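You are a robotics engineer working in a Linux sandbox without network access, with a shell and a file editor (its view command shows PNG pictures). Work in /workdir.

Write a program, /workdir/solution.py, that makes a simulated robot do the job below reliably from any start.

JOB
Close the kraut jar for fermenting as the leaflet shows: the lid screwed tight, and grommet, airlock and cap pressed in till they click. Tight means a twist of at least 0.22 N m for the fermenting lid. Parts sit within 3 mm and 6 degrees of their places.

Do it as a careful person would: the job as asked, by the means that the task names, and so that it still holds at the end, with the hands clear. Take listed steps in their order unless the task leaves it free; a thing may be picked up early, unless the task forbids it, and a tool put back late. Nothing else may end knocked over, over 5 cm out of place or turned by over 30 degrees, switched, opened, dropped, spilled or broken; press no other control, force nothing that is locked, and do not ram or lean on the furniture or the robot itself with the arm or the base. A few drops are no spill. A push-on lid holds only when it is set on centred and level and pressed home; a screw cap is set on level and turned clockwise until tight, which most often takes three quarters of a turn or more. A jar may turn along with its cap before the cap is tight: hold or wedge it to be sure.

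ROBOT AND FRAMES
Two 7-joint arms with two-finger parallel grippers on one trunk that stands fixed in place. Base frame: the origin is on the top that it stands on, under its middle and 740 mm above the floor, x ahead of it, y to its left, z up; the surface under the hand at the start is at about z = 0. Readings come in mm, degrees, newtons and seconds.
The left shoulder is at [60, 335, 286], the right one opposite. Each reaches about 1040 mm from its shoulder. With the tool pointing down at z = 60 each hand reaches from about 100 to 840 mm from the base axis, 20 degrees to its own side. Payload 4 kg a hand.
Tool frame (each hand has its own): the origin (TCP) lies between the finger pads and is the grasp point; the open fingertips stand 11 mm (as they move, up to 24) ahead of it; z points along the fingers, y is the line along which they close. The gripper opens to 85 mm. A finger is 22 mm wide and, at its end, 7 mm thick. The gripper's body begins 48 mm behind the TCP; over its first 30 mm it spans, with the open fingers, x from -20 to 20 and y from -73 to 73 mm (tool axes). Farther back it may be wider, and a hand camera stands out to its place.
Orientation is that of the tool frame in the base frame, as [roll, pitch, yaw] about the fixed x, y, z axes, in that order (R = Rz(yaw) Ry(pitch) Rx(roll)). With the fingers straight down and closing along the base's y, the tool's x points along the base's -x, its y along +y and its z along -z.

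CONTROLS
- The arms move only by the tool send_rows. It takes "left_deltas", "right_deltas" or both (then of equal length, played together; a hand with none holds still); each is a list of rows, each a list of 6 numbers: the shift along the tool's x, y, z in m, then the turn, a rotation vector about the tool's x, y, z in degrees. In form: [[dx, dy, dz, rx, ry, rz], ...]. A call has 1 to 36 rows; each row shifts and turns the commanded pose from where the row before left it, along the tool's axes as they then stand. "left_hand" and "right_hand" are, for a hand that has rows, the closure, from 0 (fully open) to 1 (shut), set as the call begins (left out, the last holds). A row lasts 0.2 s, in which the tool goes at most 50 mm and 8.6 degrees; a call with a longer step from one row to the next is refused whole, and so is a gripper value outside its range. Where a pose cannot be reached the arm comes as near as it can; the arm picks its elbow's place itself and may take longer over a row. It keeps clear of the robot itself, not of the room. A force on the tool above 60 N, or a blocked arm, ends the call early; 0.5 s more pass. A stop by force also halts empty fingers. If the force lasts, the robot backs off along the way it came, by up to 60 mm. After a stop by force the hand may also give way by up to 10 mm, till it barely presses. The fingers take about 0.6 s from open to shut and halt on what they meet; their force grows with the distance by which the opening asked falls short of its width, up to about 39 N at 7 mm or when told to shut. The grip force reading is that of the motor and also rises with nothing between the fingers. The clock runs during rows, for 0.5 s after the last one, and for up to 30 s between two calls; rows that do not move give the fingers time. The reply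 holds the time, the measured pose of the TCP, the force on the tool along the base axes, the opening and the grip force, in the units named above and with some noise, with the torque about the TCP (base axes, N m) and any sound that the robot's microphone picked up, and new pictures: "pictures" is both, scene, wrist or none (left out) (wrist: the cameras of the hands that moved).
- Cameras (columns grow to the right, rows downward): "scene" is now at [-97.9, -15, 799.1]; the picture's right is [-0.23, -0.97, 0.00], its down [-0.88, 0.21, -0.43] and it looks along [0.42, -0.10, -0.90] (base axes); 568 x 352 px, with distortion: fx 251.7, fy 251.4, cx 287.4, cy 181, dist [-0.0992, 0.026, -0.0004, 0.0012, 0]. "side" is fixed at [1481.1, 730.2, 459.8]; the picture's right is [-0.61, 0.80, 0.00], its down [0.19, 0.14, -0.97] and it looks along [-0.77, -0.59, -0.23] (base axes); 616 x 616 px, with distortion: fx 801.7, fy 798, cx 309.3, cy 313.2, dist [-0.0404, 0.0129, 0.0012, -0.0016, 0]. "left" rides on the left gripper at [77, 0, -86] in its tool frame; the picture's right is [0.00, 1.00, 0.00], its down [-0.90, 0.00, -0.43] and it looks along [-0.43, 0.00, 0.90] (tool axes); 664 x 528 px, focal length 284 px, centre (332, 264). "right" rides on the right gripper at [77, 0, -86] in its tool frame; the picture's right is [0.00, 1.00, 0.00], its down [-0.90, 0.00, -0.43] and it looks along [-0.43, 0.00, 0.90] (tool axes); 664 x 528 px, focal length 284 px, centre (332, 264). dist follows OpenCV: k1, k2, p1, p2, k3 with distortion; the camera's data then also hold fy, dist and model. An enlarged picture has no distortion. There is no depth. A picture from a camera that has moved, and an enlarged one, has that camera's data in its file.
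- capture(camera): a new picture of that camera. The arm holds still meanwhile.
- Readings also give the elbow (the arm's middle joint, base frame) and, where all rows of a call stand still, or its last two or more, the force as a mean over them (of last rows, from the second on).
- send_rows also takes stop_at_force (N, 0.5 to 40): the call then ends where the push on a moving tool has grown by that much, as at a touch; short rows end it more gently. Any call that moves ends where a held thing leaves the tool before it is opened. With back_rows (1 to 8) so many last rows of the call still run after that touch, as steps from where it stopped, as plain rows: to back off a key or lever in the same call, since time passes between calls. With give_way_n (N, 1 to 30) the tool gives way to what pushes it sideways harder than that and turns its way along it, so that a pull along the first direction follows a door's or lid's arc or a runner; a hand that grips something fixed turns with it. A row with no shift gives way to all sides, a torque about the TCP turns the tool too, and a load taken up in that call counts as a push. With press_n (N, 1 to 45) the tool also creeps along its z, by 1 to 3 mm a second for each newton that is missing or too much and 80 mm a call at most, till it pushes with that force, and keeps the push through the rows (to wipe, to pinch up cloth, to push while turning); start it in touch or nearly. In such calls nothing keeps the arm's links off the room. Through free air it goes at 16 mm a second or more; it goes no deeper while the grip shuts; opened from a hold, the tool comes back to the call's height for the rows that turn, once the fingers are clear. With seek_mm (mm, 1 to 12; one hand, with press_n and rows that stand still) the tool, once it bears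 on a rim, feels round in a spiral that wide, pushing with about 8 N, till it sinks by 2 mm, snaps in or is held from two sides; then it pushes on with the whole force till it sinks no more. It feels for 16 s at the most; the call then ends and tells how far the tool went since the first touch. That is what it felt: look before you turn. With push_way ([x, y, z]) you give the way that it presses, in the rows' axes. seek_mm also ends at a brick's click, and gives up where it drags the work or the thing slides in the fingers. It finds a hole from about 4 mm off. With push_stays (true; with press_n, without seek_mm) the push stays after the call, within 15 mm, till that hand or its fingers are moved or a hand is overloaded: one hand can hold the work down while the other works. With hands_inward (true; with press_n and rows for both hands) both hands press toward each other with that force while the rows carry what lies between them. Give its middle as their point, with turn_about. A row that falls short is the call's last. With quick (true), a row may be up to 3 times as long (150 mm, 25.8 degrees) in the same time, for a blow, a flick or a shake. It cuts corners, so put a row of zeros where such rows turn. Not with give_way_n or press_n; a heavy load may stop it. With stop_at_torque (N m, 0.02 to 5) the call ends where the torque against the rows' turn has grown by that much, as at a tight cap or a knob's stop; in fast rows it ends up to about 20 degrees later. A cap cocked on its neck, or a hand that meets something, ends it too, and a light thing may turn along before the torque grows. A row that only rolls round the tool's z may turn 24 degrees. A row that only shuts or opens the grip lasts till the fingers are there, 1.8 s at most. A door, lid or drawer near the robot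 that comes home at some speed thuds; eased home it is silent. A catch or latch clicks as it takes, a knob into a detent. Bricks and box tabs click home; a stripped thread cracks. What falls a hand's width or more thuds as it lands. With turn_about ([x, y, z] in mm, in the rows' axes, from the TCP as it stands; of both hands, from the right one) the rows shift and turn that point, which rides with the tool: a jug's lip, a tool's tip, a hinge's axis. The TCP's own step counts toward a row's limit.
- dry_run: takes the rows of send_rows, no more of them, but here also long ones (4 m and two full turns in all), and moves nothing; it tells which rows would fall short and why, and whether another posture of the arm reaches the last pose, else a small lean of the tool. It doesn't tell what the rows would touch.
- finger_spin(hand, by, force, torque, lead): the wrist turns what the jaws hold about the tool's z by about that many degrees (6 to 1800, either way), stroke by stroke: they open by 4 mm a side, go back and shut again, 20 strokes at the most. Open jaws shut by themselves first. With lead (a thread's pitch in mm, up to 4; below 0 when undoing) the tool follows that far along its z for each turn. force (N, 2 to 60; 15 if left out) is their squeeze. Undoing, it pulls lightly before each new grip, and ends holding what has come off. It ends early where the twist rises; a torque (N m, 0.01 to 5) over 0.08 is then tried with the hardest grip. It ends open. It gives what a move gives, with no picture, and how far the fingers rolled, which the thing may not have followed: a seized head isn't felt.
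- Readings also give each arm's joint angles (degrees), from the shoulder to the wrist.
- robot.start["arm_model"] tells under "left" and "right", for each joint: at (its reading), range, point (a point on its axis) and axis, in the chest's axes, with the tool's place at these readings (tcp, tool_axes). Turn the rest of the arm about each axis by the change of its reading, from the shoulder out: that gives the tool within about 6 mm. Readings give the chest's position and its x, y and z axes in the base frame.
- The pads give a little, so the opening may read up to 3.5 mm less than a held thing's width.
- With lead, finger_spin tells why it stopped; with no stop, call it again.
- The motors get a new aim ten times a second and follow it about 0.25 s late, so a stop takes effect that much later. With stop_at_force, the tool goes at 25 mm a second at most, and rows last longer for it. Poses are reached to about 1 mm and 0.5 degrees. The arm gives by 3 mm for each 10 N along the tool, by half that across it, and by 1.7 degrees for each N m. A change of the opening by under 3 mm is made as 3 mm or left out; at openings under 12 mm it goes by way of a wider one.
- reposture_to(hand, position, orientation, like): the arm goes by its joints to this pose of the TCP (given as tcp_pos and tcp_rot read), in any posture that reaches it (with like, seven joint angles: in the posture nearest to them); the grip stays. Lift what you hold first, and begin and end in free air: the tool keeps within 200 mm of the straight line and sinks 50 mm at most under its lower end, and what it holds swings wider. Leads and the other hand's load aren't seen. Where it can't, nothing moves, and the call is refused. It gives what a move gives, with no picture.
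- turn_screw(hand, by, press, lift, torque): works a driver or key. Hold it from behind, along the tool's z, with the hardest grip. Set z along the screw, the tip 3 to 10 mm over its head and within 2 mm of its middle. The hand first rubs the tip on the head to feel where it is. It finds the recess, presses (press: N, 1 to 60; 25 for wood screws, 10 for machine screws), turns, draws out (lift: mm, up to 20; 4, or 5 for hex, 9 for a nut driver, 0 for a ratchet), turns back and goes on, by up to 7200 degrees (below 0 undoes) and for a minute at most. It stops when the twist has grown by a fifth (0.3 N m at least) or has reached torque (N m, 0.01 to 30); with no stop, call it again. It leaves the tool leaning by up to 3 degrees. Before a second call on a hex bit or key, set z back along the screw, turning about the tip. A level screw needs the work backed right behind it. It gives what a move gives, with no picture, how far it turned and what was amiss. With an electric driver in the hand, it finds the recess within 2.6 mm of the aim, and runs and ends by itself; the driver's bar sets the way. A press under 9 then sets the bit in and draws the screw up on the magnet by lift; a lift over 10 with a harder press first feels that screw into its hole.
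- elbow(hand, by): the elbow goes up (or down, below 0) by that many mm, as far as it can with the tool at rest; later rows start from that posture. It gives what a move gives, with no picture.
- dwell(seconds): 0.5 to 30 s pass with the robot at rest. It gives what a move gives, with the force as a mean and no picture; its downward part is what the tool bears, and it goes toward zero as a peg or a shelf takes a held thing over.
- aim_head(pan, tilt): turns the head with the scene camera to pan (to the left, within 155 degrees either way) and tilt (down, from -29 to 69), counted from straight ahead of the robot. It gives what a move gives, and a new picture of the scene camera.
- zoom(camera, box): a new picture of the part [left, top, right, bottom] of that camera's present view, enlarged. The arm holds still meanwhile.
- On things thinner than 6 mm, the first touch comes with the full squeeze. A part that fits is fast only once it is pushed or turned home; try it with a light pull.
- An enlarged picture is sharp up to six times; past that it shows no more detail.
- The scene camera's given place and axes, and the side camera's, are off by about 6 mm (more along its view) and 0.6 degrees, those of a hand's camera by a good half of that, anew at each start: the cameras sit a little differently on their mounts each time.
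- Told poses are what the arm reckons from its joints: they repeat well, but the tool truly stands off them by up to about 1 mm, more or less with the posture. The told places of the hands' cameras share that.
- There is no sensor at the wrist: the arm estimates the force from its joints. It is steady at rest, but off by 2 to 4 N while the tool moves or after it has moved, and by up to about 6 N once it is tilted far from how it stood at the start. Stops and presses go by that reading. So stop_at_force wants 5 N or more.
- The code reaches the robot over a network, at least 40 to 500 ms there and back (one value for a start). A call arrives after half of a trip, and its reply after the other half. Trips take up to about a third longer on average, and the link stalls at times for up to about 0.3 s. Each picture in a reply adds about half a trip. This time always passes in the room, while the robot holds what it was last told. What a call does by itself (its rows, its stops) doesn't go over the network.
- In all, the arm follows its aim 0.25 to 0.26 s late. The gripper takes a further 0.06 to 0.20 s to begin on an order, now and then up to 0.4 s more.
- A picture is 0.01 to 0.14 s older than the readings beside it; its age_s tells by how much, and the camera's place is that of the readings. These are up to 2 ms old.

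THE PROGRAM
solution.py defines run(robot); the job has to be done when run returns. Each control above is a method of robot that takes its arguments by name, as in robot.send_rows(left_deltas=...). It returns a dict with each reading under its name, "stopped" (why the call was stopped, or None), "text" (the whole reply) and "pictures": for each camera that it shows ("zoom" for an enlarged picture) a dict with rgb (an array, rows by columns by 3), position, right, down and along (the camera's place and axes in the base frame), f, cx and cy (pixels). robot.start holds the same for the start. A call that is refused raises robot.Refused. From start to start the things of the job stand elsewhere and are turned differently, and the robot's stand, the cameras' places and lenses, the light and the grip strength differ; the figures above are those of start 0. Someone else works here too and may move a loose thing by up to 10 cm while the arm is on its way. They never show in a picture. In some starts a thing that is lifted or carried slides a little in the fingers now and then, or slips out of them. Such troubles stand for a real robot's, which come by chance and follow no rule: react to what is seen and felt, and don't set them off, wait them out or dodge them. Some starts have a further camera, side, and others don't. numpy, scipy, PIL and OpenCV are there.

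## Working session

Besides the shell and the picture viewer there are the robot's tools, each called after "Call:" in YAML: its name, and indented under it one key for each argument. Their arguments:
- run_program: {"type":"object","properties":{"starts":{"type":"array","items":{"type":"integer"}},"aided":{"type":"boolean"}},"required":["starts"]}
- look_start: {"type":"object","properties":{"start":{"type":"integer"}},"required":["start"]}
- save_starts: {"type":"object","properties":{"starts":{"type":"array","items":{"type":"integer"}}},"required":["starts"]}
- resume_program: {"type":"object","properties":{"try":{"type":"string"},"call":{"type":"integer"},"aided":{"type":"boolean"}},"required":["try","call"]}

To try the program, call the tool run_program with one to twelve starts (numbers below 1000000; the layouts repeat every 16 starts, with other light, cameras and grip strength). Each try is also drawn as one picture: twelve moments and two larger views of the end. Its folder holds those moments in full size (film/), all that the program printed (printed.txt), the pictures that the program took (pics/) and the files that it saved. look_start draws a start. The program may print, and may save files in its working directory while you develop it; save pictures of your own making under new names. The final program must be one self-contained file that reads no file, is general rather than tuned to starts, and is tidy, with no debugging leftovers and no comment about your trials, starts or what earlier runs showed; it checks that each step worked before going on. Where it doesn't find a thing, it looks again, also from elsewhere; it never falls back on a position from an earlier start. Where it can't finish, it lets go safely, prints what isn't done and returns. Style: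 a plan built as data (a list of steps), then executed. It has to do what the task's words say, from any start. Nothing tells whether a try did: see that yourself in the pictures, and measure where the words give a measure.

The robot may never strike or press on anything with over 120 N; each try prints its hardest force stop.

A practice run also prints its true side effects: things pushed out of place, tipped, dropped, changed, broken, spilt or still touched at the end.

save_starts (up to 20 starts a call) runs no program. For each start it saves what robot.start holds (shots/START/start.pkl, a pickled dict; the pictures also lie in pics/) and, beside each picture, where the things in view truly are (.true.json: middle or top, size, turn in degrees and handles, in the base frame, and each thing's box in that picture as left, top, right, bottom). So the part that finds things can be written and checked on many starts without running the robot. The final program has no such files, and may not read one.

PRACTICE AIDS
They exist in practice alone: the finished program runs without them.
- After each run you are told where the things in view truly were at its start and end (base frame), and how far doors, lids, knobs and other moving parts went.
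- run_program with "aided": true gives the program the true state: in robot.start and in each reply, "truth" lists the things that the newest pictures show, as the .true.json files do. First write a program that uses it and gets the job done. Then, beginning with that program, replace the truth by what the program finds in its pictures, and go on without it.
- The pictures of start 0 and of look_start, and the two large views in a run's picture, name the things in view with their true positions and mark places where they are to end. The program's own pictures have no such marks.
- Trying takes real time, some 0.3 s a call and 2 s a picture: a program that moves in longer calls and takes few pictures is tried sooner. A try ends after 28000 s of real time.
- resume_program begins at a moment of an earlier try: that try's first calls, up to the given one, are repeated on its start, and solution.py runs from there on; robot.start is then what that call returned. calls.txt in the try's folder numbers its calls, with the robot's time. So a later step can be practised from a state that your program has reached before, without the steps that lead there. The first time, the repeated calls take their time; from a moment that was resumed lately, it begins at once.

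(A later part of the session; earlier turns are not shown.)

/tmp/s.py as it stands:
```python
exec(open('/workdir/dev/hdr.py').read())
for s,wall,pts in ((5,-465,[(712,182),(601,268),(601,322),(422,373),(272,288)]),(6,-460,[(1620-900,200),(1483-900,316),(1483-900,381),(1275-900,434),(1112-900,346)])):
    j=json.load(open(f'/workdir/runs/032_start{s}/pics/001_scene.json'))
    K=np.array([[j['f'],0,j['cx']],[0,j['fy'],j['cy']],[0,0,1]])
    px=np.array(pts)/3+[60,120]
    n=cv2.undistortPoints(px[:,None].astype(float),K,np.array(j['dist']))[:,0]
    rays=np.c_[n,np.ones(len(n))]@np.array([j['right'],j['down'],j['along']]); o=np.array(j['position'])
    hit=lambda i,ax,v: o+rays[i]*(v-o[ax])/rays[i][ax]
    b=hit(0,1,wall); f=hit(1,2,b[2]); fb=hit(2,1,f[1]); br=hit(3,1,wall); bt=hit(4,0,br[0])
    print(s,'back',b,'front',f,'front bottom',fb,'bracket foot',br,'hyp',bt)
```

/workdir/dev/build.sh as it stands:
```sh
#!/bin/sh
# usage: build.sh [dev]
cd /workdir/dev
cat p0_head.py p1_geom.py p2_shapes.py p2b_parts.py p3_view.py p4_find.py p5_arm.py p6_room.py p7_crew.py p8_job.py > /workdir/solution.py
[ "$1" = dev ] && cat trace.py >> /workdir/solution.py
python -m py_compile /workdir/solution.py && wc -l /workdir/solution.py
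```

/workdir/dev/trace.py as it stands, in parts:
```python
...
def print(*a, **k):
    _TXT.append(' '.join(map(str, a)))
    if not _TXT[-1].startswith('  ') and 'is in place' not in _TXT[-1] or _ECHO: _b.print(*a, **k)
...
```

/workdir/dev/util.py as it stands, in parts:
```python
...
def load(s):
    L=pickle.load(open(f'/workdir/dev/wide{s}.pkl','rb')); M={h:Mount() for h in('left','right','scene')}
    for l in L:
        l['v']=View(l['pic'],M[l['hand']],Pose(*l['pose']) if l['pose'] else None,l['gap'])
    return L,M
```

```bash
cd /workdir; export OMP_NUM_THREADS=1 OPENBLAS_NUM_THREADS=1; S="(163,165,229,118,126,142,158,197)"; (python dev/t24.py 0 dev/good086 old "$S" & python dev/t24.py 1 dev/good086 old "$S"; wait); python - <<'E'
import pickle
for n,name in ((163,'cup'),(165,'grommet'),(229,'grommet'),(118,'plate'),(126,'cup'),(142,'cup'),(158,'cup'),(197,'grommet')):
    o={}
    for t in('old','new'):
        R={}
        for k in(0,1): R.update(pickle.load(open('/tmp/surv_%s_%d.pkl'%(t,k),'rb')))
        o[t]=R[n][name][:5]
    print(n,name,o)
E
```

```text
118 32s {'plate': (1, np.False_, 1, 0.01, 0.01, True)}
163 36s {'cup': (8, np.False_, 5, 1.4, 0.57, True)}
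126 33s {}
165 32s {'grommet': (2, np.True_, 2, 0.42, 0.05, True)}
142 31s {}
197 30s {}
229 29s {'grommet': (2, np.True_, 1, 0.07, 0.01, True)}
158 33s {}
163 cup {'old': (8, np.False_, 5, 1.4, 0.57), 'new': (8, np.False_, 5, 1.4, 0.57)}
165 grommet {'old': (2, np.True_, 2, 0.42, 0.05), 'new': (2, np.True_, 2, 0.42, 0.05)}
229 grommet {'old': (2, np.True_, 1, 0.07, 0.01), 'new': (2, np.True_, 1, 0.07, 0.01)}
118 plate {'old': (1, np.False_, 1, 0.01, 0.01), 'new': (1, np.False_, 1, 0.01, 0.01)}
126 cup {'old': (13, np.True_, 13, 1.97, 1.29), 'new': (13, np.True_, 13, 1.97, 1.29)}
142 cup {'old': (14, np.True_, 14, 1.95, 1.26), 'new': (14, np.True_, 14, 1.95, 1.26)}
158 cup {'old': (13, np.True_, 13, 1.82, 1.17), 'new': (13, np.True_, 13, 1.82, 1.17)}
197 grommet {'old': (4, np.True_, 4, 0.62, 0.17), 'new': (4, np.True_, 4, 0.62, 0.17)}
```

```bash
cd /workdir && sh dev/build.sh && awk 'length>125 {print FNR": "$0}' solution.py; mkdir -p dev/good087 && cp dev/p[0-8]*.py dev/good087/ && cp solution.py dev/good087/solution_final.py; diff dev/good086/solution_final.py solution.py
```

```text
2056 /workdir/solution.py
239:         self.edges = [line(a * [1, side, 1], b * [1, side, 1], 1.0) for side in (1, -1) for a, b in zip(corners, corners[1:])]
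289c289
<                ((14, 31), (0.56, 0.95), (0.4, 1.2)), (0, 90), Grip(20, 42, 6), dark_hole=True)
---
>                ((20, 31), (0.56, 0.95), (0.4, 1.2)), (0, 90), Grip(20, 42, 6), dark_hole=True)
306a307
> GLARE = vec(2, 0.1, 0)  # how far strong light may take a colour out of its ranges
359c360
<     def coloured(self, colour):
---
>     def coloured(self, colour, slack=0.0):
361c362
<         return cv2.inRange(self.hsv, low, high) > 0
---
>         return cv2.inRange(self.hsv, low - slack, high + slack) > 0
593c594
<     share = view.coloured(thing.colour)[pixels[:, 1], pixels[:, 0]].sum() / max(len(pixels), 1)
---
>     share = view.coloured(thing.colour, GLARE)[pixels[:, 1], pixels[:, 0]].sum() / max(len(pixels), 1)
615,617c616,622
<     plan = np.pi * shape.radius ** 2
<     mask = cv2.morphologyEx((view.coloured(thing.colour) & ~ignore).astype(np.uint8), cv2.MORPH_OPEN, np.ones((2, 2)))
<     found = blobs(view, mask, shape.height / 2, 0.12 * plan, 2 * plan + 4 * shape.radius * shape.height)[:6]
---
>     plan, found = np.pi * shape.radius ** 2, []
>     for slack, count in ((0.0, 6), (GLARE, 4)):
>         mask = (view.coloured(thing.colour, slack) & ~ignore).astype(np.uint8)
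>         patches = blobs(view, cv2.morphologyEx(mask, cv2.MORPH_OPEN, np.ones((2, 2))), shape.height / 2,
>                         0.12 * plan, 2 * plan + 4 * shape.radius * shape.height)
>         found += [(place, patch) for place, patch in patches
>                   if all(np.linalg.norm(place - known) > 8 for known, _ in found)][:count]
```

Call:
run_program:
  starts: [222,234,235,236,237,238,239,240,241,242,243,244]

```text
start 222: the program ran to its end; ended at 842 s after 431 calls; force stops 0; side effects: none; picture: runs/087_start222/film.png
truly, at the start (base frame, mm): stemmed press plate middle [620.0, -36.0, 20.0], turned 2.0 degrees; stoneware weight middle [304.0, 61.0, 13.0], turned 65.0 degrees; lip seal middle [565.0, 182.0, 6.0], turned 5.0 degrees; airlock bell middle [198.0, -37.0, 16.0], turned 165.0 degrees; fermenting lid middle [787.0, -192.0, 19.0], turned 149.0 degrees; rubber grommet middle [367.0, -142.0, 10.0], turned -101.0 degrees; airlock cup middle [458.0, 74.0, 19.0], turned 142.0 degrees; airlock cap middle [91.0, -73.0, 7.0], turned 170.0 degrees; square kraut jar middle [388.0, -60.0, 68.0], turned 180.0 degrees; fermenting jar leaflet middle [550.0, -376.0, 133.0], turned -180.0 degrees; airlock block middle [228.0, -110.0, 12.0], turned 180.0 degrees
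truly, at the end (base frame, mm): stemmed press plate middle [389.0, -60.0, 105.0], turned -8.0 degrees; stoneware weight middle [389.0, -60.0, 102.0], turned 43.0 degrees; lip seal middle [389.0, -61.0, 132.0], turned -22.0 degrees; airlock bell middle [388.0, -60.0, 201.0], turned -164.0 degrees; fermenting lid middle [388.0, -60.0, 141.0], turned -4.0 degrees; rubber grommet middle [388.0, -60.0, 160.0], turned -28.0 degrees; airlock cup middle [388.0, -60.0, 185.0], turned -174.0 degrees; airlock cap middle [388.0, -60.0, 217.0], turned -116.0 degrees; fermenting jar leaflet middle [550.0, -376.0, 133.0], turned -180.0 degrees; square kraut jar middle [388.0, -60.0, 68.0], turned -178.0 degrees; airlock block middle [228.0, -110.0, 12.0], turned 180.0 degrees
plate: the fingers shut to 0 mm and not on the plate
plate: it is no longer where it was
the plate is in place
the weight is in place
the plate is in place
the seal is in place
the plate is in place
the lid is in place
the plate is in place
the weight is in place
the grommet is in place
the cup is in place
the bell is in place
the cap is in place
the jar is closed

start 234: the program ran to its end; ended at 757 s after 379 calls; force stops 0; side effects: none; picture: runs/087_start234/film.png
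truly, at the start (base frame, mm): stemmed press plate middle [719.0, 41.0, 20.0], turned 102.0 degrees; stoneware weight middle [455.0, 199.0, 13.0], turned -84.0 degrees; lip seal middle [383.0, -188.0, 6.0], turned 109.0 degrees; airlock bell middle [175.0, -31.0, 16.0], turned 90.0 degrees; fermenting lid middle [607.0, -126.0, 19.0], turned -14.0 degrees; rubber grommet middle [272.0, 116.0, 10.0], turned -62.0 degrees; airlock cup middle [362.0, 154.0, 19.0], turned -38.0 degrees; airlock cap middle [190.0, -145.0, 7.0], turned -159.0 degrees; fermenting jar leaflet middle [678.0, -340.0, 133.0], turned -178.0 degrees; square kraut jar middle [438.0, -10.0, 68.0], turned 180.0 degrees; airlock block middle [278.0, -60.0, 12.0], turned 180.0 degrees
truly, at the end (base frame, mm): stemmed press plate middle [438.0, -9.0, 105.0], turned 72.0 degrees; stoneware weight middle [439.0, -9.0, 102.0], turned -88.0 degrees; lip seal middle [439.0, -11.0, 132.0], turned -176.0 degrees; airlock bell middle [439.0, -11.0, 201.0], turned 120.0 degrees; fermenting lid middle [438.0, -11.0, 141.0], turned 173.0 degrees; rubber grommet middle [438.0, -11.0, 160.0], turned -75.0 degrees; airlock cup middle [438.0, -11.0, 185.0], turned -176.0 degrees; airlock cap middle [438.0, -11.0, 217.0], turned -114.0 degrees; airlock block middle [278.0, -60.0, 12.0], turned 180.0 degrees
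the plate is in place
the weight is in place
the plate is in place
the seal is in place
the plate is in place
the lid is in place
the plate is in place
the weight is in place
the grommet is in place
the cup is in place
the bell is in place
the cap is in place
the jar is closed

start 235: the program ran to its end; ended at 746 s after 368 calls; force stops 0; side effects: none; picture: runs/087_start235/film.png
truly, at the start (base frame, mm): stemmed press plate middle [695.0, -134.0, 20.0], turned 90.0 degrees; stoneware weight middle [689.0, 34.0, 13.0], turned 22.0 degrees; lip seal middle [481.0, -123.0, 6.0], turned 91.0 degrees; airlock bell middle [596.0, 96.0, 16.0], turned 51.0 degrees; fermenting lid middle [747.0, 169.0, 19.0], turned -163.0 degrees; rubber grommet middle [383.0, 204.0, 10.0], turned 141.0 degrees; airlock cup middle [180.0, -26.0, 19.0], turned 136.0 degrees; airlock cap middle [314.0, -146.0, 7.0], turned 98.0 degrees; fermenting jar leaflet middle [676.0, -335.0, 133.0], turned 179.0 degrees; square kraut jar middle [438.0, -10.0, 68.0], turned 180.0 degrees; airlock block middle [278.0, -60.0, 12.0], turned 180.0 degrees
truly, at the end (base frame, mm): stemmed press plate middle [438.0, -11.0, 105.0], turned 105.0 degrees; stoneware weight middle [438.0, -11.0, 102.0], turned 0.0 degrees; lip seal middle [438.0, -10.0, 132.0], turned 77.0 degrees; airlock bell middle [438.0, -10.0, 201.0], turned 28.0 degrees; fermenting lid middle [438.0, -10.0, 141.0], turned -19.0 degrees; rubber grommet middle [438.0, -10.0, 160.0], turned 122.0 degrees; airlock cup middle [438.0, -10.0, 185.0], turned -162.0 degrees; airlock cap middle [438.0, -10.0, 217.0], turned 84.0 degrees; airlock block middle [278.0, -60.0, 12.0], turned 180.0 degrees
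the plate is in place
the weight is in place
the plate is in place
the seal is in place
the plate is in place
the lid is in place
the plate is in place
the weight is in place
the grommet is in place
the cup is in place
the bell is in place
cap: it stands on a rim
the cap is in place
the jar is closed

start 236: the program ran to its end; ended at 791 s after 381 calls; force stops 0; side effects: none; picture: runs/087_start236/film.png
truly, at the start (base frame, mm): stemmed press plate middle [495.0, 187.0, 20.0], turned -19.0 degrees; stoneware weight middle [678.0, 12.0, 13.0], turned 11.0 degrees; lip seal middle [454.0, -146.0, 6.0], turned -91.0 degrees; airlock bell middle [246.0, 190.0, 16.0], turned -154.0 degrees; fermenting lid middle [705.0, -109.0, 19.0], turned -46.0 degrees; rubber grommet middle [548.0, 109.0, 10.0], turned 31.0 degrees; airlock cup middle [574.0, 41.0, 19.0], turned 120.0 degrees; airlock cap middle [331.0, 75.0, 7.0], turned -90.0 degrees; square kraut jar middle [438.0, -10.0, 68.0], turned 180.0 degrees; fermenting jar leaflet middle [740.0, -297.0, 133.0], turned -179.0 degrees; airlock block middle [278.0, -60.0, 12.0], turned 180.0 degrees
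truly, at the end (base frame, mm): stemmed press plate middle [439.0, -12.0, 105.0], turned -33.0 degrees; stoneware weight middle [439.0, -12.0, 102.0], turned 0.0 degrees; lip seal middle [438.0, -11.0, 132.0], turned -61.0 degrees; airlock bell middle [438.0, -11.0, 201.0], turned 177.0 degrees; fermenting lid middle [438.0, -10.0, 141.0], turned 138.0 degrees; rubber grommet middle [438.0, -10.0, 160.0], turned 16.0 degrees; airlock cup middle [438.0, -10.0, 185.0], turned -90.0 degrees; airlock cap middle [438.0, -10.0, 217.0], turned -105.0 degrees; airlock block middle [278.0, -60.0, 12.0], turned 180.0 degrees
the plate is in place
the weight is in place
the plate is in place
the seal is in place
the plate is in place
the lid is in place
the plate is in place
the weight is in place
the grommet is in place
the cup is in place
the bell is in place
cap: it stands on a rim
cap: it stands on a rim
the cap is in place
the jar is closed

start 237: the program ran to its end; ended at 730 s after 359 calls; force stops 0; side effects: none; picture: runs/087_start237/film.png
truly, at the start (base frame, mm): stemmed press plate middle [666.0, 54.0, 20.0], turned 161.0 degrees; stoneware weight middle [503.0, 92.0, 13.0], turned 45.0 degrees; lip seal middle [576.0, -128.0, 6.0], turned 11.0 degrees; airlock bell middle [216.0, -130.0, 16.0], turned -98.0 degrees; fermenting lid middle [737.0, -148.0, 19.0], turned -112.0 degrees; rubber grommet middle [404.0, -137.0, 10.0], turned -148.0 degrees; airlock cup middle [304.0, 40.0, 19.0], turned -174.0 degrees; airlock cap middle [244.0, 175.0, 7.0], turned 25.0 degrees; square kraut jar middle [438.0, -10.0, 68.0], turned 180.0 degrees; fermenting jar leaflet middle [661.0, -338.0, 133.0], turned 179.0 degrees; airlock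 block middle [278.0, -60.0, 12.0], turned 180.0 degrees
truly, at the end (base frame, mm): stemmed press plate middle [439.0, -11.0, 105.0], turned 163.0 degrees; stoneware weight middle [439.0, -11.0, 102.0], turned 76.0 degrees; lip seal middle [438.0, -10.0, 132.0], turned -20.0 degrees; airlock bell middle [438.0, -10.0, 201.0], turned -34.0 degrees; fermenting lid middle [438.0, -10.0, 141.0], turned 93.0 degrees; rubber grommet middle [438.0, -10.0, 160.0], turned -103.0 degrees; airlock cup middle [438.0, -10.0, 185.0], turned 162.0 degrees; airlock cap middle [438.0, -10.0, 217.0], turned -5.0 degrees; airlock block middle [278.0, -60.0, 12.0], turned 180.0 degrees
the plate is in place
the weight is in place
the plate is in place
the seal is in place
the plate is in place
the lid is in place
the plate is in place
the weight is in place
the grommet is in place
the cup is in place
the bell is in place
the cap is in place
the jar is closed

start 238: the program ran to its end; ended at 918 s after 406 calls; force stops 0; side effects: none; picture: runs/087_start238/film.png
truly, at the start (base frame, mm): stemmed press plate middle [620.0, -36.0, 20.0], turned 2.0 degrees; stoneware weight middle [304.0, 61.0, 13.0], turned 65.0 degrees; lip seal middle [565.0, 182.0, 6.0], turned 5.0 degrees; airlock bell middle [198.0, -37.0, 16.0], turned 165.0 degrees; fermenting lid middle [787.0, -192.0, 19.0], turned 149.0 degrees; rubber grommet middle [367.0, -142.0, 10.0], turned -101.0 degrees; airlock cup middle [458.0, 74.0, 19.0], turned 142.0 degrees; airlock cap middle [91.0, -73.0, 7.0], turned 170.0 degrees; fermenting jar leaflet middle [550.0, -376.0, 133.0], turned -180.0 degrees; square kraut jar middle [388.0, -60.0, 68.0], turned 180.0 degrees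; airlock block middle [228.0, -110.0, 12.0], turned 180.0 degrees
truly, at the end (base frame, mm): stemmed press plate middle [389.0, -60.0, 105.0], turned 15.0 degrees; stoneware weight middle [389.0, -59.0, 102.0], turned 24.0 degrees; lip seal middle [388.0, -61.0, 132.0], turned -25.0 degrees; airlock bell middle [388.0, -60.0, 201.0], turned -166.0 degrees; fermenting lid middle [388.0, -60.0, 141.0], turned -5.0 degrees; rubber grommet middle [388.0, -60.0, 160.0], turned -75.0 degrees; airlock cup middle [388.0, -60.0, 185.0], turned 156.0 degrees; airlock cap middle [388.0, -60.0, 217.0], turned -158.0 degrees; fermenting jar leaflet middle [550.0, -376.0, 133.0], turned -180.0 degrees; square kraut jar middle [388.0, -60.0, 68.0], turned 179.0 degrees; airlock block middle [228.0, -110.0, 12.0], turned 180.0 degrees
the plate is in place
the weight is in place
the plate is in place
the seal is in place
the plate is in place
the lid is in place
the plate is in place
the weight is in place
the grommet is in place
the cup is in place
the bell is in place
cap: the fingers shut to 0 mm and not on the cap
cap: it is no longer where it was
the cap is in place
the jar is closed

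start 239: the program ran to its end; ended at 804 s after 381 calls; force stops 0; side effects: none; picture: runs/087_start239/film.png
truly, at the start (base frame, mm): stemmed press plate middle [274.0, 81.0, 20.0], turned -86.0 degrees; stoneware weight middle [460.0, 66.0, 13.0], turned 168.0 degrees; lip seal middle [568.0, -48.0, 6.0], turned -157.0 degrees; airlock bell middle [344.0, 27.0, 16.0], turned -165.0 degrees; fermenting lid middle [639.0, 99.0, 19.0], turned -28.0 degrees; rubber grommet middle [279.0, -287.0, 10.0], turned 126.0 degrees; airlock cup middle [182.0, 11.0, 19.0], turned 163.0 degrees; airlock cap middle [349.0, -214.0, 7.0], turned -102.0 degrees; square kraut jar middle [388.0, -60.0, 68.0], turned 180.0 degrees; airlock block middle [228.0, -110.0, 12.0], turned 180.0 degrees
truly, at the end (base frame, mm): stemmed press plate middle [387.0, -61.0, 105.0], turned -113.0 degrees; stoneware weight middle [388.0, -60.0, 102.0], turned 157.0 degrees; lip seal middle [388.0, -60.0, 132.0], turned -142.0 degrees; airlock bell middle [388.0, -60.0, 201.0], turned 167.0 degrees; fermenting lid middle [388.0, -60.0, 141.0], turned 133.0 degrees; rubber grommet middle [388.0, -60.0, 160.0], turned 150.0 degrees; airlock cup middle [388.0, -60.0, 185.0], turned 158.0 degrees; airlock cap middle [388.0, -60.0, 217.0], turned -27.0 degrees; square kraut jar middle [388.0, -60.0, 68.0], turned -178.0 degrees; airlock block middle [228.0, -110.0, 12.0], turned 180.0 degrees
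the plate is in place
the weight is in place
the plate is in place
the seal is in place
the plate is in place
the lid is in place
the plate is in place
the weight is in place
the grommet is in place
the cup is in place
the bell is in place
the cap is in place
the jar is closed

start 240: the program ran to its end; ended at 763 s after 371 calls; force stops 0; side effects: none; picture: runs/087_start240/film.png
truly, at the start (base frame, mm): stemmed press plate middle [653.0, 164.0, 20.0], turned -170.0 degrees; stoneware weight middle [666.0, -51.0, 13.0], turned -132.0 degrees; lip seal middle [470.0, -209.0, 6.0], turned 5.0 degrees; airlock bell middle [284.0, -23.0, 16.0], turned -47.0 degrees; fermenting lid middle [547.0, -61.0, 19.0], turned 113.0 degrees; rubber grommet middle [29.0, -151.0, 10.0], turned -166.0 degrees; airlock cup middle [479.0, 106.0, 19.0], turned 65.0 degrees; airlock cap middle [180.0, 49.0, 7.0], turned -87.0 degrees; fermenting jar leaflet middle [576.0, -380.0, 133.0], turned 177.0 degrees; square kraut jar middle [388.0, -60.0, 68.0], turned 180.0 degrees; airlock block middle [228.0, -110.0, 12.0], turned 180.0 degrees
truly, at the end (base frame, mm): stemmed press plate middle [388.0, -61.0, 105.0], turned -170.0 degrees; stoneware weight middle [387.0, -62.0, 102.0], turned -123.0 degrees; lip seal middle [388.0, -60.0, 132.0], turned 80.0 degrees; airlock bell middle [388.0, -60.0, 201.0], turned -18.0 degrees; fermenting lid middle [388.0, -60.0, 141.0], turned -59.0 degrees; rubber grommet middle [388.0, -60.0, 160.0], turned -92.0 degrees; airlock cup middle [388.0, -60.0, 185.0], turned -174.0 degrees; airlock cap middle [388.0, -60.0, 217.0], turned -117.0 degrees; square kraut jar middle [388.0, -60.0, 68.0],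 turned -179.0 degrees; fermenting jar leaflet middle [576.0, -380.0, 133.0], turned 177.0 degrees; airlock block middle [228.0, -110.0, 12.0], turned 180.0 degrees
the plate is in place
the weight is in place
the plate is in place
the seal is in place
the plate is in place
the lid is in place
the plate is in place
the weight is in place
the grommet is in place
the cup is in place
the bell is in place
the cap is in place
the jar is closed

start 241: the program ran to its end; ended at 767 s after 361 calls; force stops 0; side effects: none; picture: runs/087_start241/film.png
truly, at the start (base frame, mm): stemmed press plate middle [340.0, 56.0, 20.0], turned -13.0 degrees; stoneware weight middle [661.0, -137.0, 13.0], turned -99.0 degrees; lip seal middle [500.0, -100.0, 6.0], turned -97.0 degrees; airlock bell middle [422.0, -159.0, 16.0], turned -86.0 degrees; fermenting lid middle [543.0, 99.0, 19.0], turned -13.0 degrees; rubber grommet middle [190.0, -6.0, 10.0], turned -88.0 degrees; airlock cup middle [256.0, -43.0, 19.0], turned -64.0 degrees; airlock cap middle [110.0, 119.0, 7.0], turned -154.0 degrees; square kraut jar middle [388.0, -60.0, 68.0], turned 180.0 degrees; airlock block middle [228.0, -110.0, 12.0], turned 180.0 degrees; fermenting jar leaflet middle [646.0, -382.0, 133.0], turned -179.0 degrees
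truly, at the end (base frame, mm): stemmed press plate middle [389.0, -60.0, 105.0], turned -42.0 degrees; stoneware weight middle [389.0, -60.0, 102.0], turned -66.0 degrees; lip seal middle [388.0, -60.0, 132.0], turned -96.0 degrees; airlock bell middle [389.0, -61.0, 201.0], turned -60.0 degrees; fermenting lid middle [388.0, -60.0, 141.0], turned 146.0 degrees; rubber grommet middle [388.0, -60.0, 160.0], turned -103.0 degrees; airlock cup middle [388.0, -60.0, 185.0], turned 135.0 degrees; airlock cap middle [388.0, -60.0, 217.0], turned 161.0 degrees; square kraut jar middle [388.0, -60.0, 68.0], turned -179.0 degrees; airlock block middle [228.0, -110.0, 12.0], turned 180.0 degrees
the plate is in place
the weight is in place
the plate is in place
the seal is in place
the plate is in place
the lid is in place
the plate is in place
the weight is in place
the grommet is in place
the cup is in place
the bell is in place
the cap is in place
the jar is closed

start 242: the program ran to its end; ended at 743 s after 377 calls; force stops 0; side effects: none; picture: runs/087_start242/film.png
truly, at the start (base frame, mm): stemmed press plate middle [156.0, -2.0, 20.0], turned -41.0 degrees; stoneware weight middle [255.0, -212.0, 13.0], turned -164.0 degrees; lip seal middle [392.0, 104.0, 6.0], turned 79.0 degrees; airlock bell middle [363.0, -13.0, 16.0], turned 103.0 degrees; fermenting lid middle [167.0, 173.0, 19.0], turned -111.0 degrees; rubber grommet middle [614.0, -91.0, 10.0], turned 88.0 degrees; airlock cup middle [662.0, -370.0, 19.0], turned 147.0 degrees; airlock cap middle [516.0, -11.0, 7.0], turned -49.0 degrees; fermenting jar leaflet middle [447.0, 310.0, 133.0], turned -44.0 degrees; square kraut jar middle [404.0, -107.0, 68.0],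 turned -45.0 degrees; airlock block middle [553.0, -185.0, 12.0], turned -45.0 degrees
truly, at the end (base frame, mm): stemmed press plate middle [404.0, -109.0, 105.0], turned -26.0 degrees; stoneware weight middle [404.0, -109.0, 102.0], turned -144.0 degrees; lip seal middle [405.0, -108.0, 132.0], turned 78.0 degrees; airlock bell middle [405.0, -108.0, 201.0], turned 76.0 degrees; fermenting lid middle [405.0, -108.0, 141.0], turned 33.0 degrees; rubber grommet middle [405.0, -108.0, 160.0], turned 87.0 degrees; airlock cup middle [405.0, -108.0, 185.0], turned 156.0 degrees; airlock cap middle [405.0, -108.0, 217.0], turned -49.0 degrees; fermenting jar leaflet middle [447.0, 310.0, 133.0], turned -44.0 degrees; square kraut jar middle [405.0, -108.0, 68.0], turned -45.0 degrees
the plate is in place
the weight is in place
the plate is in place
the seal is in place
the plate is in place
the lid is in place
the plate is in place
the weight is in place
the grommet is in place
the cup is in place
the bell is in place
cap: it stands on a rim
the cap is in place
the jar is closed

start 243: the program ran to its end; ended at 804 s after 406 calls; force stops 0; side effects: none; picture: runs/087_start243/film.png
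truly, at the start (base frame, mm): stemmed press plate middle [224.0, 75.0, 20.0], turned -64.0 degrees; stoneware weight middle [133.0, -157.0, 13.0], turned -95.0 degrees; lip seal middle [411.0, 117.0, 6.0], turned -28.0 degrees; airlock bell middle [239.0, -255.0, 16.0], turned -85.0 degrees; fermenting lid middle [192.0, 248.0, 19.0], turned -20.0 degrees; rubber grommet middle [239.0, -115.0, 10.0], turned -17.0 degrees; airlock cup middle [492.0, -292.0, 19.0], turned 146.0 degrees; airlock cap middle [687.0, -162.0, 7.0], turned -137.0 degrees; fermenting jar leaflet middle [432.0, 339.0, 133.0], turned -46.0 degrees; square kraut jar middle [334.0, -37.0, 68.0], turned -45.0 degrees; airlock block middle [482.0, -115.0, 12.0], turned -45.0 degrees
truly, at the end (base frame, mm): stemmed press plate middle [333.0, -37.0, 105.0], turned -94.0 degrees; stoneware weight middle [333.0, -38.0, 102.0], turned -81.0 degrees; lip seal middle [334.0, -38.0, 132.0], turned -88.0 degrees; airlock bell middle [334.0, -37.0, 201.0], turned -23.0 degrees; fermenting lid middle [334.0, -37.0, 141.0], turned 123.0 degrees; rubber grommet middle [334.0, -37.0, 160.0], turned 15.0 degrees; airlock cup middle [334.0, -37.0, 185.0], turned -69.0 degrees; airlock cap middle [334.0, -37.0, 217.0], turned -107.0 degrees; fermenting jar leaflet middle [432.0, 339.0, 133.0], turned -46.0 degrees; square kraut jar middle [334.0, -37.0, 68.0], turned -45.0 degrees
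the plate is in place
the weight is in place
the plate is in place
the seal is in place
the plate is in place
the lid is in place
the plate is in place
the weight is in place
the grommet is in place
the cup is in place
the bell is in place
cap: the fingers shut to 0 mm and not on the cap
cap: it is no longer where it was
the cap is in place
the jar is closed

start 244: the program ran to its end; ended at 791 s after 373 calls; force stops 0; side effects: none; picture: runs/087_start244/film.png
truly, at the start (base frame, mm): stemmed press plate middle [537.0, 110.0, 20.0], turned -8.0 degrees; stoneware weight middle [622.0, 31.0, 13.0], turned 27.0 degrees; lip seal middle [630.0, -179.0, 6.0], turned -48.0 degrees; airlock bell middle [426.0, 138.0, 16.0], turned 64.0 degrees; fermenting lid middle [802.0, -106.0, 19.0], turned 118.0 degrees; rubber grommet middle [320.0, -18.0, 10.0], turned 119.0 degrees; airlock cup middle [384.0, -180.0, 19.0], turned -20.0 degrees; airlock cap middle [151.0, -4.0, 7.0], turned 41.0 degrees; square kraut jar middle [438.0, -60.0, 68.0], turned 180.0 degrees; fermenting jar leaflet middle [660.0, -374.0, 133.0], turned -179.0 degrees; airlock block middle [278.0, -110.0, 12.0], turned 180.0 degrees
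truly, at the end (base frame, mm): stemmed press plate middle [437.0, -60.0, 105.0], turned -24.0 degrees; stoneware weight middle [438.0, -59.0, 102.0], turned 15.0 degrees; lip seal middle [438.0, -60.0, 132.0], turned -20.0 degrees; airlock bell middle [437.0, -59.0, 201.0], turned 52.0 degrees; fermenting lid middle [438.0, -60.0, 141.0], turned -55.0 degrees; rubber grommet middle [438.0, -60.0, 160.0], turned 103.0 degrees; airlock cup middle [438.0, -60.0, 185.0], turned 159.0 degrees; airlock cap middle [438.0, -60.0, 217.0], turned -4.0 degrees; airlock block middle [278.0, -110.0, 12.0], turned 180.0 degrees; square kraut jar middle [438.0, -60.0, 68.0], turned 180.0 degrees
the plate is in place
the weight is in place
the plate is in place
the seal is in place
the plate is in place
the lid is in place
the plate is in place
the weight is in place
the grommet is in place
the cup is in place
the bell is in place
the cap is in place
the jar is closed
```

```bash
cd /workdir && cmp solution.py dev/good087/solution_final.py && echo same && wc -l solution.py && python3 -m py_compile solution.py && echo compiles && ls runs | grep '^087' ; grep -i -c "leant" runs/087_*/printed.txt; for d in runs/087_*; do echo "== $d"; tail -n 4 $d/printed.txt; done
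```

```text
same
2056 solution.py
compiles
087_start222
087_start234
087_start235
087_start236
087_start237
087_start238
087_start239
087_start240
087_start241
087_start242
087_start243
087_start244
runs/087_start222/printed.txt:0
runs/087_start234/printed.txt:0
runs/087_start235/printed.txt:0
runs/087_start236/printed.txt:0
runs/087_start237/printed.txt:0
runs/087_start238/printed.txt:0
runs/087_start239/printed.txt:0
runs/087_start240/printed.txt:0
runs/087_start241/printed.txt:0
runs/087_start242/printed.txt:0
runs/087_start243/printed.txt:0
runs/087_start244/printed.txt:0
== runs/087_start222
the cup is in place
the bell is in place
the cap is in place
the jar is closed
== runs/087_start234
the cup is in place
the bell is in place
the cap is in place
the jar is closed
== runs/087_start235
the bell is in place
cap: it stands on a rim
the cap is in place
the jar is closed
== runs/087_start236
cap: it stands on a rim
cap: it stands on a rim
the cap is in place
the jar is closed
== runs/087_start237
the cup is in place
the bell is in place
the cap is in place
the jar is closed
== runs/087_start238
cap: the fingers shut to 0 mm and not on the cap
cap: it is no longer where it was
the cap is in place
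the jar is closed
== runs/087_start239
the cup is in place
the bell is in place
the cap is in place
the jar is closed
== runs/087_start240
the cup is in place
the bell is in place
the cap is in place
the jar is closed
== runs/087_start241
the cup is in place
the bell is in place
the cap is in place
the jar is closed
== runs/087_start242
the bell is in place
cap: it stands on a rim
the cap is in place
the jar is closed
== runs/087_start243
cap: the fingers shut to 0 mm and not on the cap
cap: it is no longer where it was
the cap is in place
the jar is closed
== runs/087_start244
the cup is in place
the bell is in place
the cap is in place
the jar is closed
```

```bash
cd /workdir && ls runs/087_start244 && grep -n -i -E "open\(|truth|imwrite|pickle|start [0-9]+|trial" solution.py | head -20
```

```text
calls.txt
film
film.png
pics
printed.txt
solution.py
```

View /workdir/runs/087_start244/film.png

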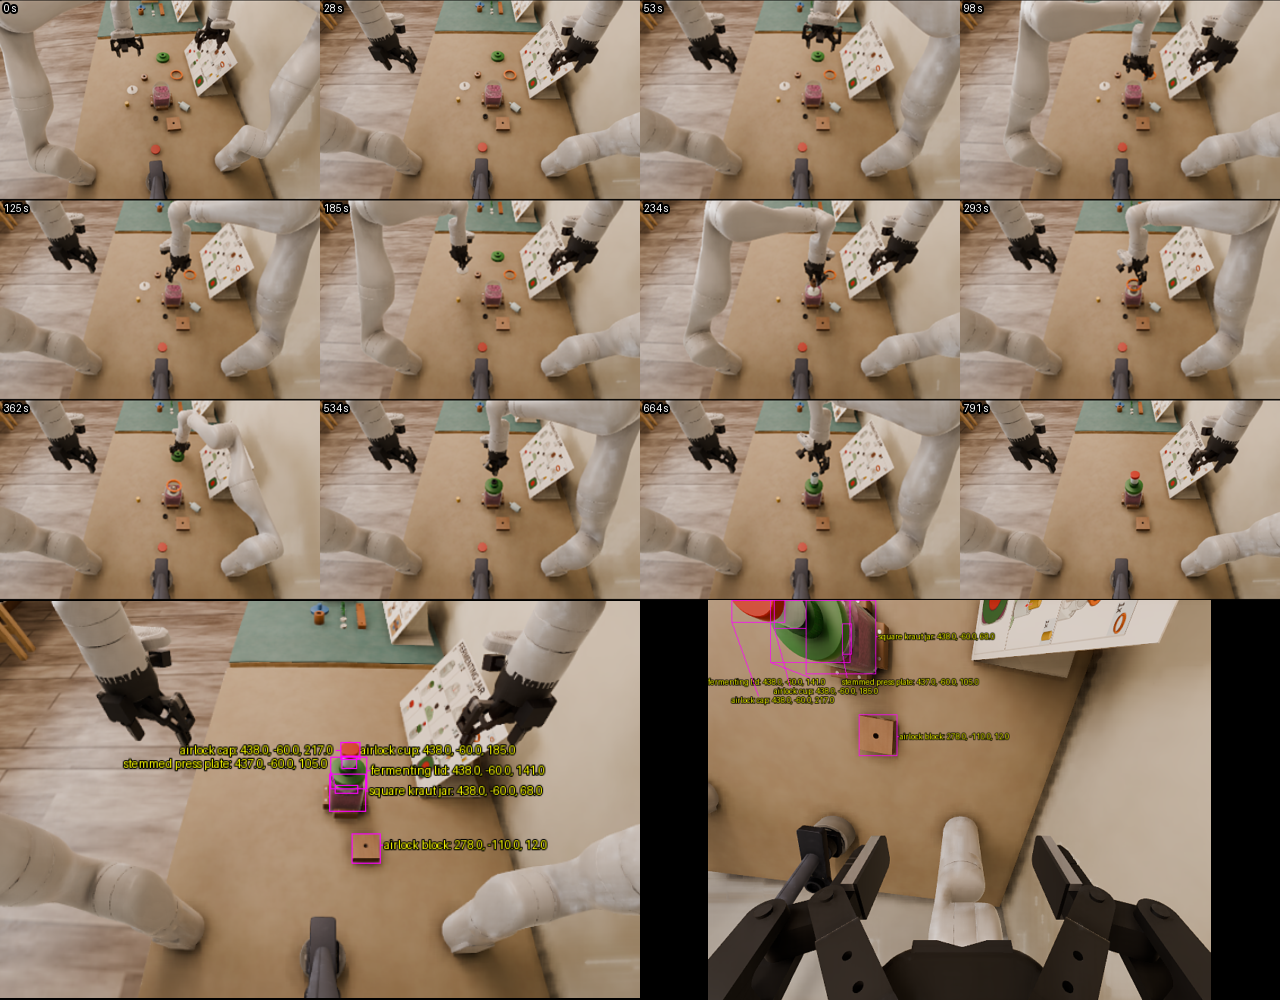

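```bash
cd /workdir && for d in runs/087_*; do cmp -s $d/solution.py solution.py && echo "$d same" || echo "$d DIFFERENT"; done; for d in runs/087_*; do echo "== $d"; grep -v -E "is in place|jar is closed" $d/printed.txt; done
```

```text
runs/087_start222 same
runs/087_start234 same
runs/087_start235 same
runs/087_start236 same
runs/087_start237 same
runs/087_start238 same
runs/087_start239 same
runs/087_start240 same
runs/087_start241 same
runs/087_start242 same
runs/087_start243 same
runs/087_start244 same
== runs/087_start222
plate: the fingers shut to 0 mm and not on the plate
plate: it is no longer where it was
== runs/087_start234
== runs/087_start235
cap: it stands on a rim
== runs/087_start236
cap: it stands on a rim
cap: it stands on a rim
== runs/087_start237
== runs/087_start238
cap: the fingers shut to 0 mm and not on the cap
cap: it is no longer where it was
== runs/087_start239
== runs/087_start240
== runs/087_start241
== runs/087_start242
cap: it stands on a rim
== runs/087_start243
cap: the fingers shut to 0 mm and not on the cap
cap: it is no longer where it was
== runs/087_start244
```

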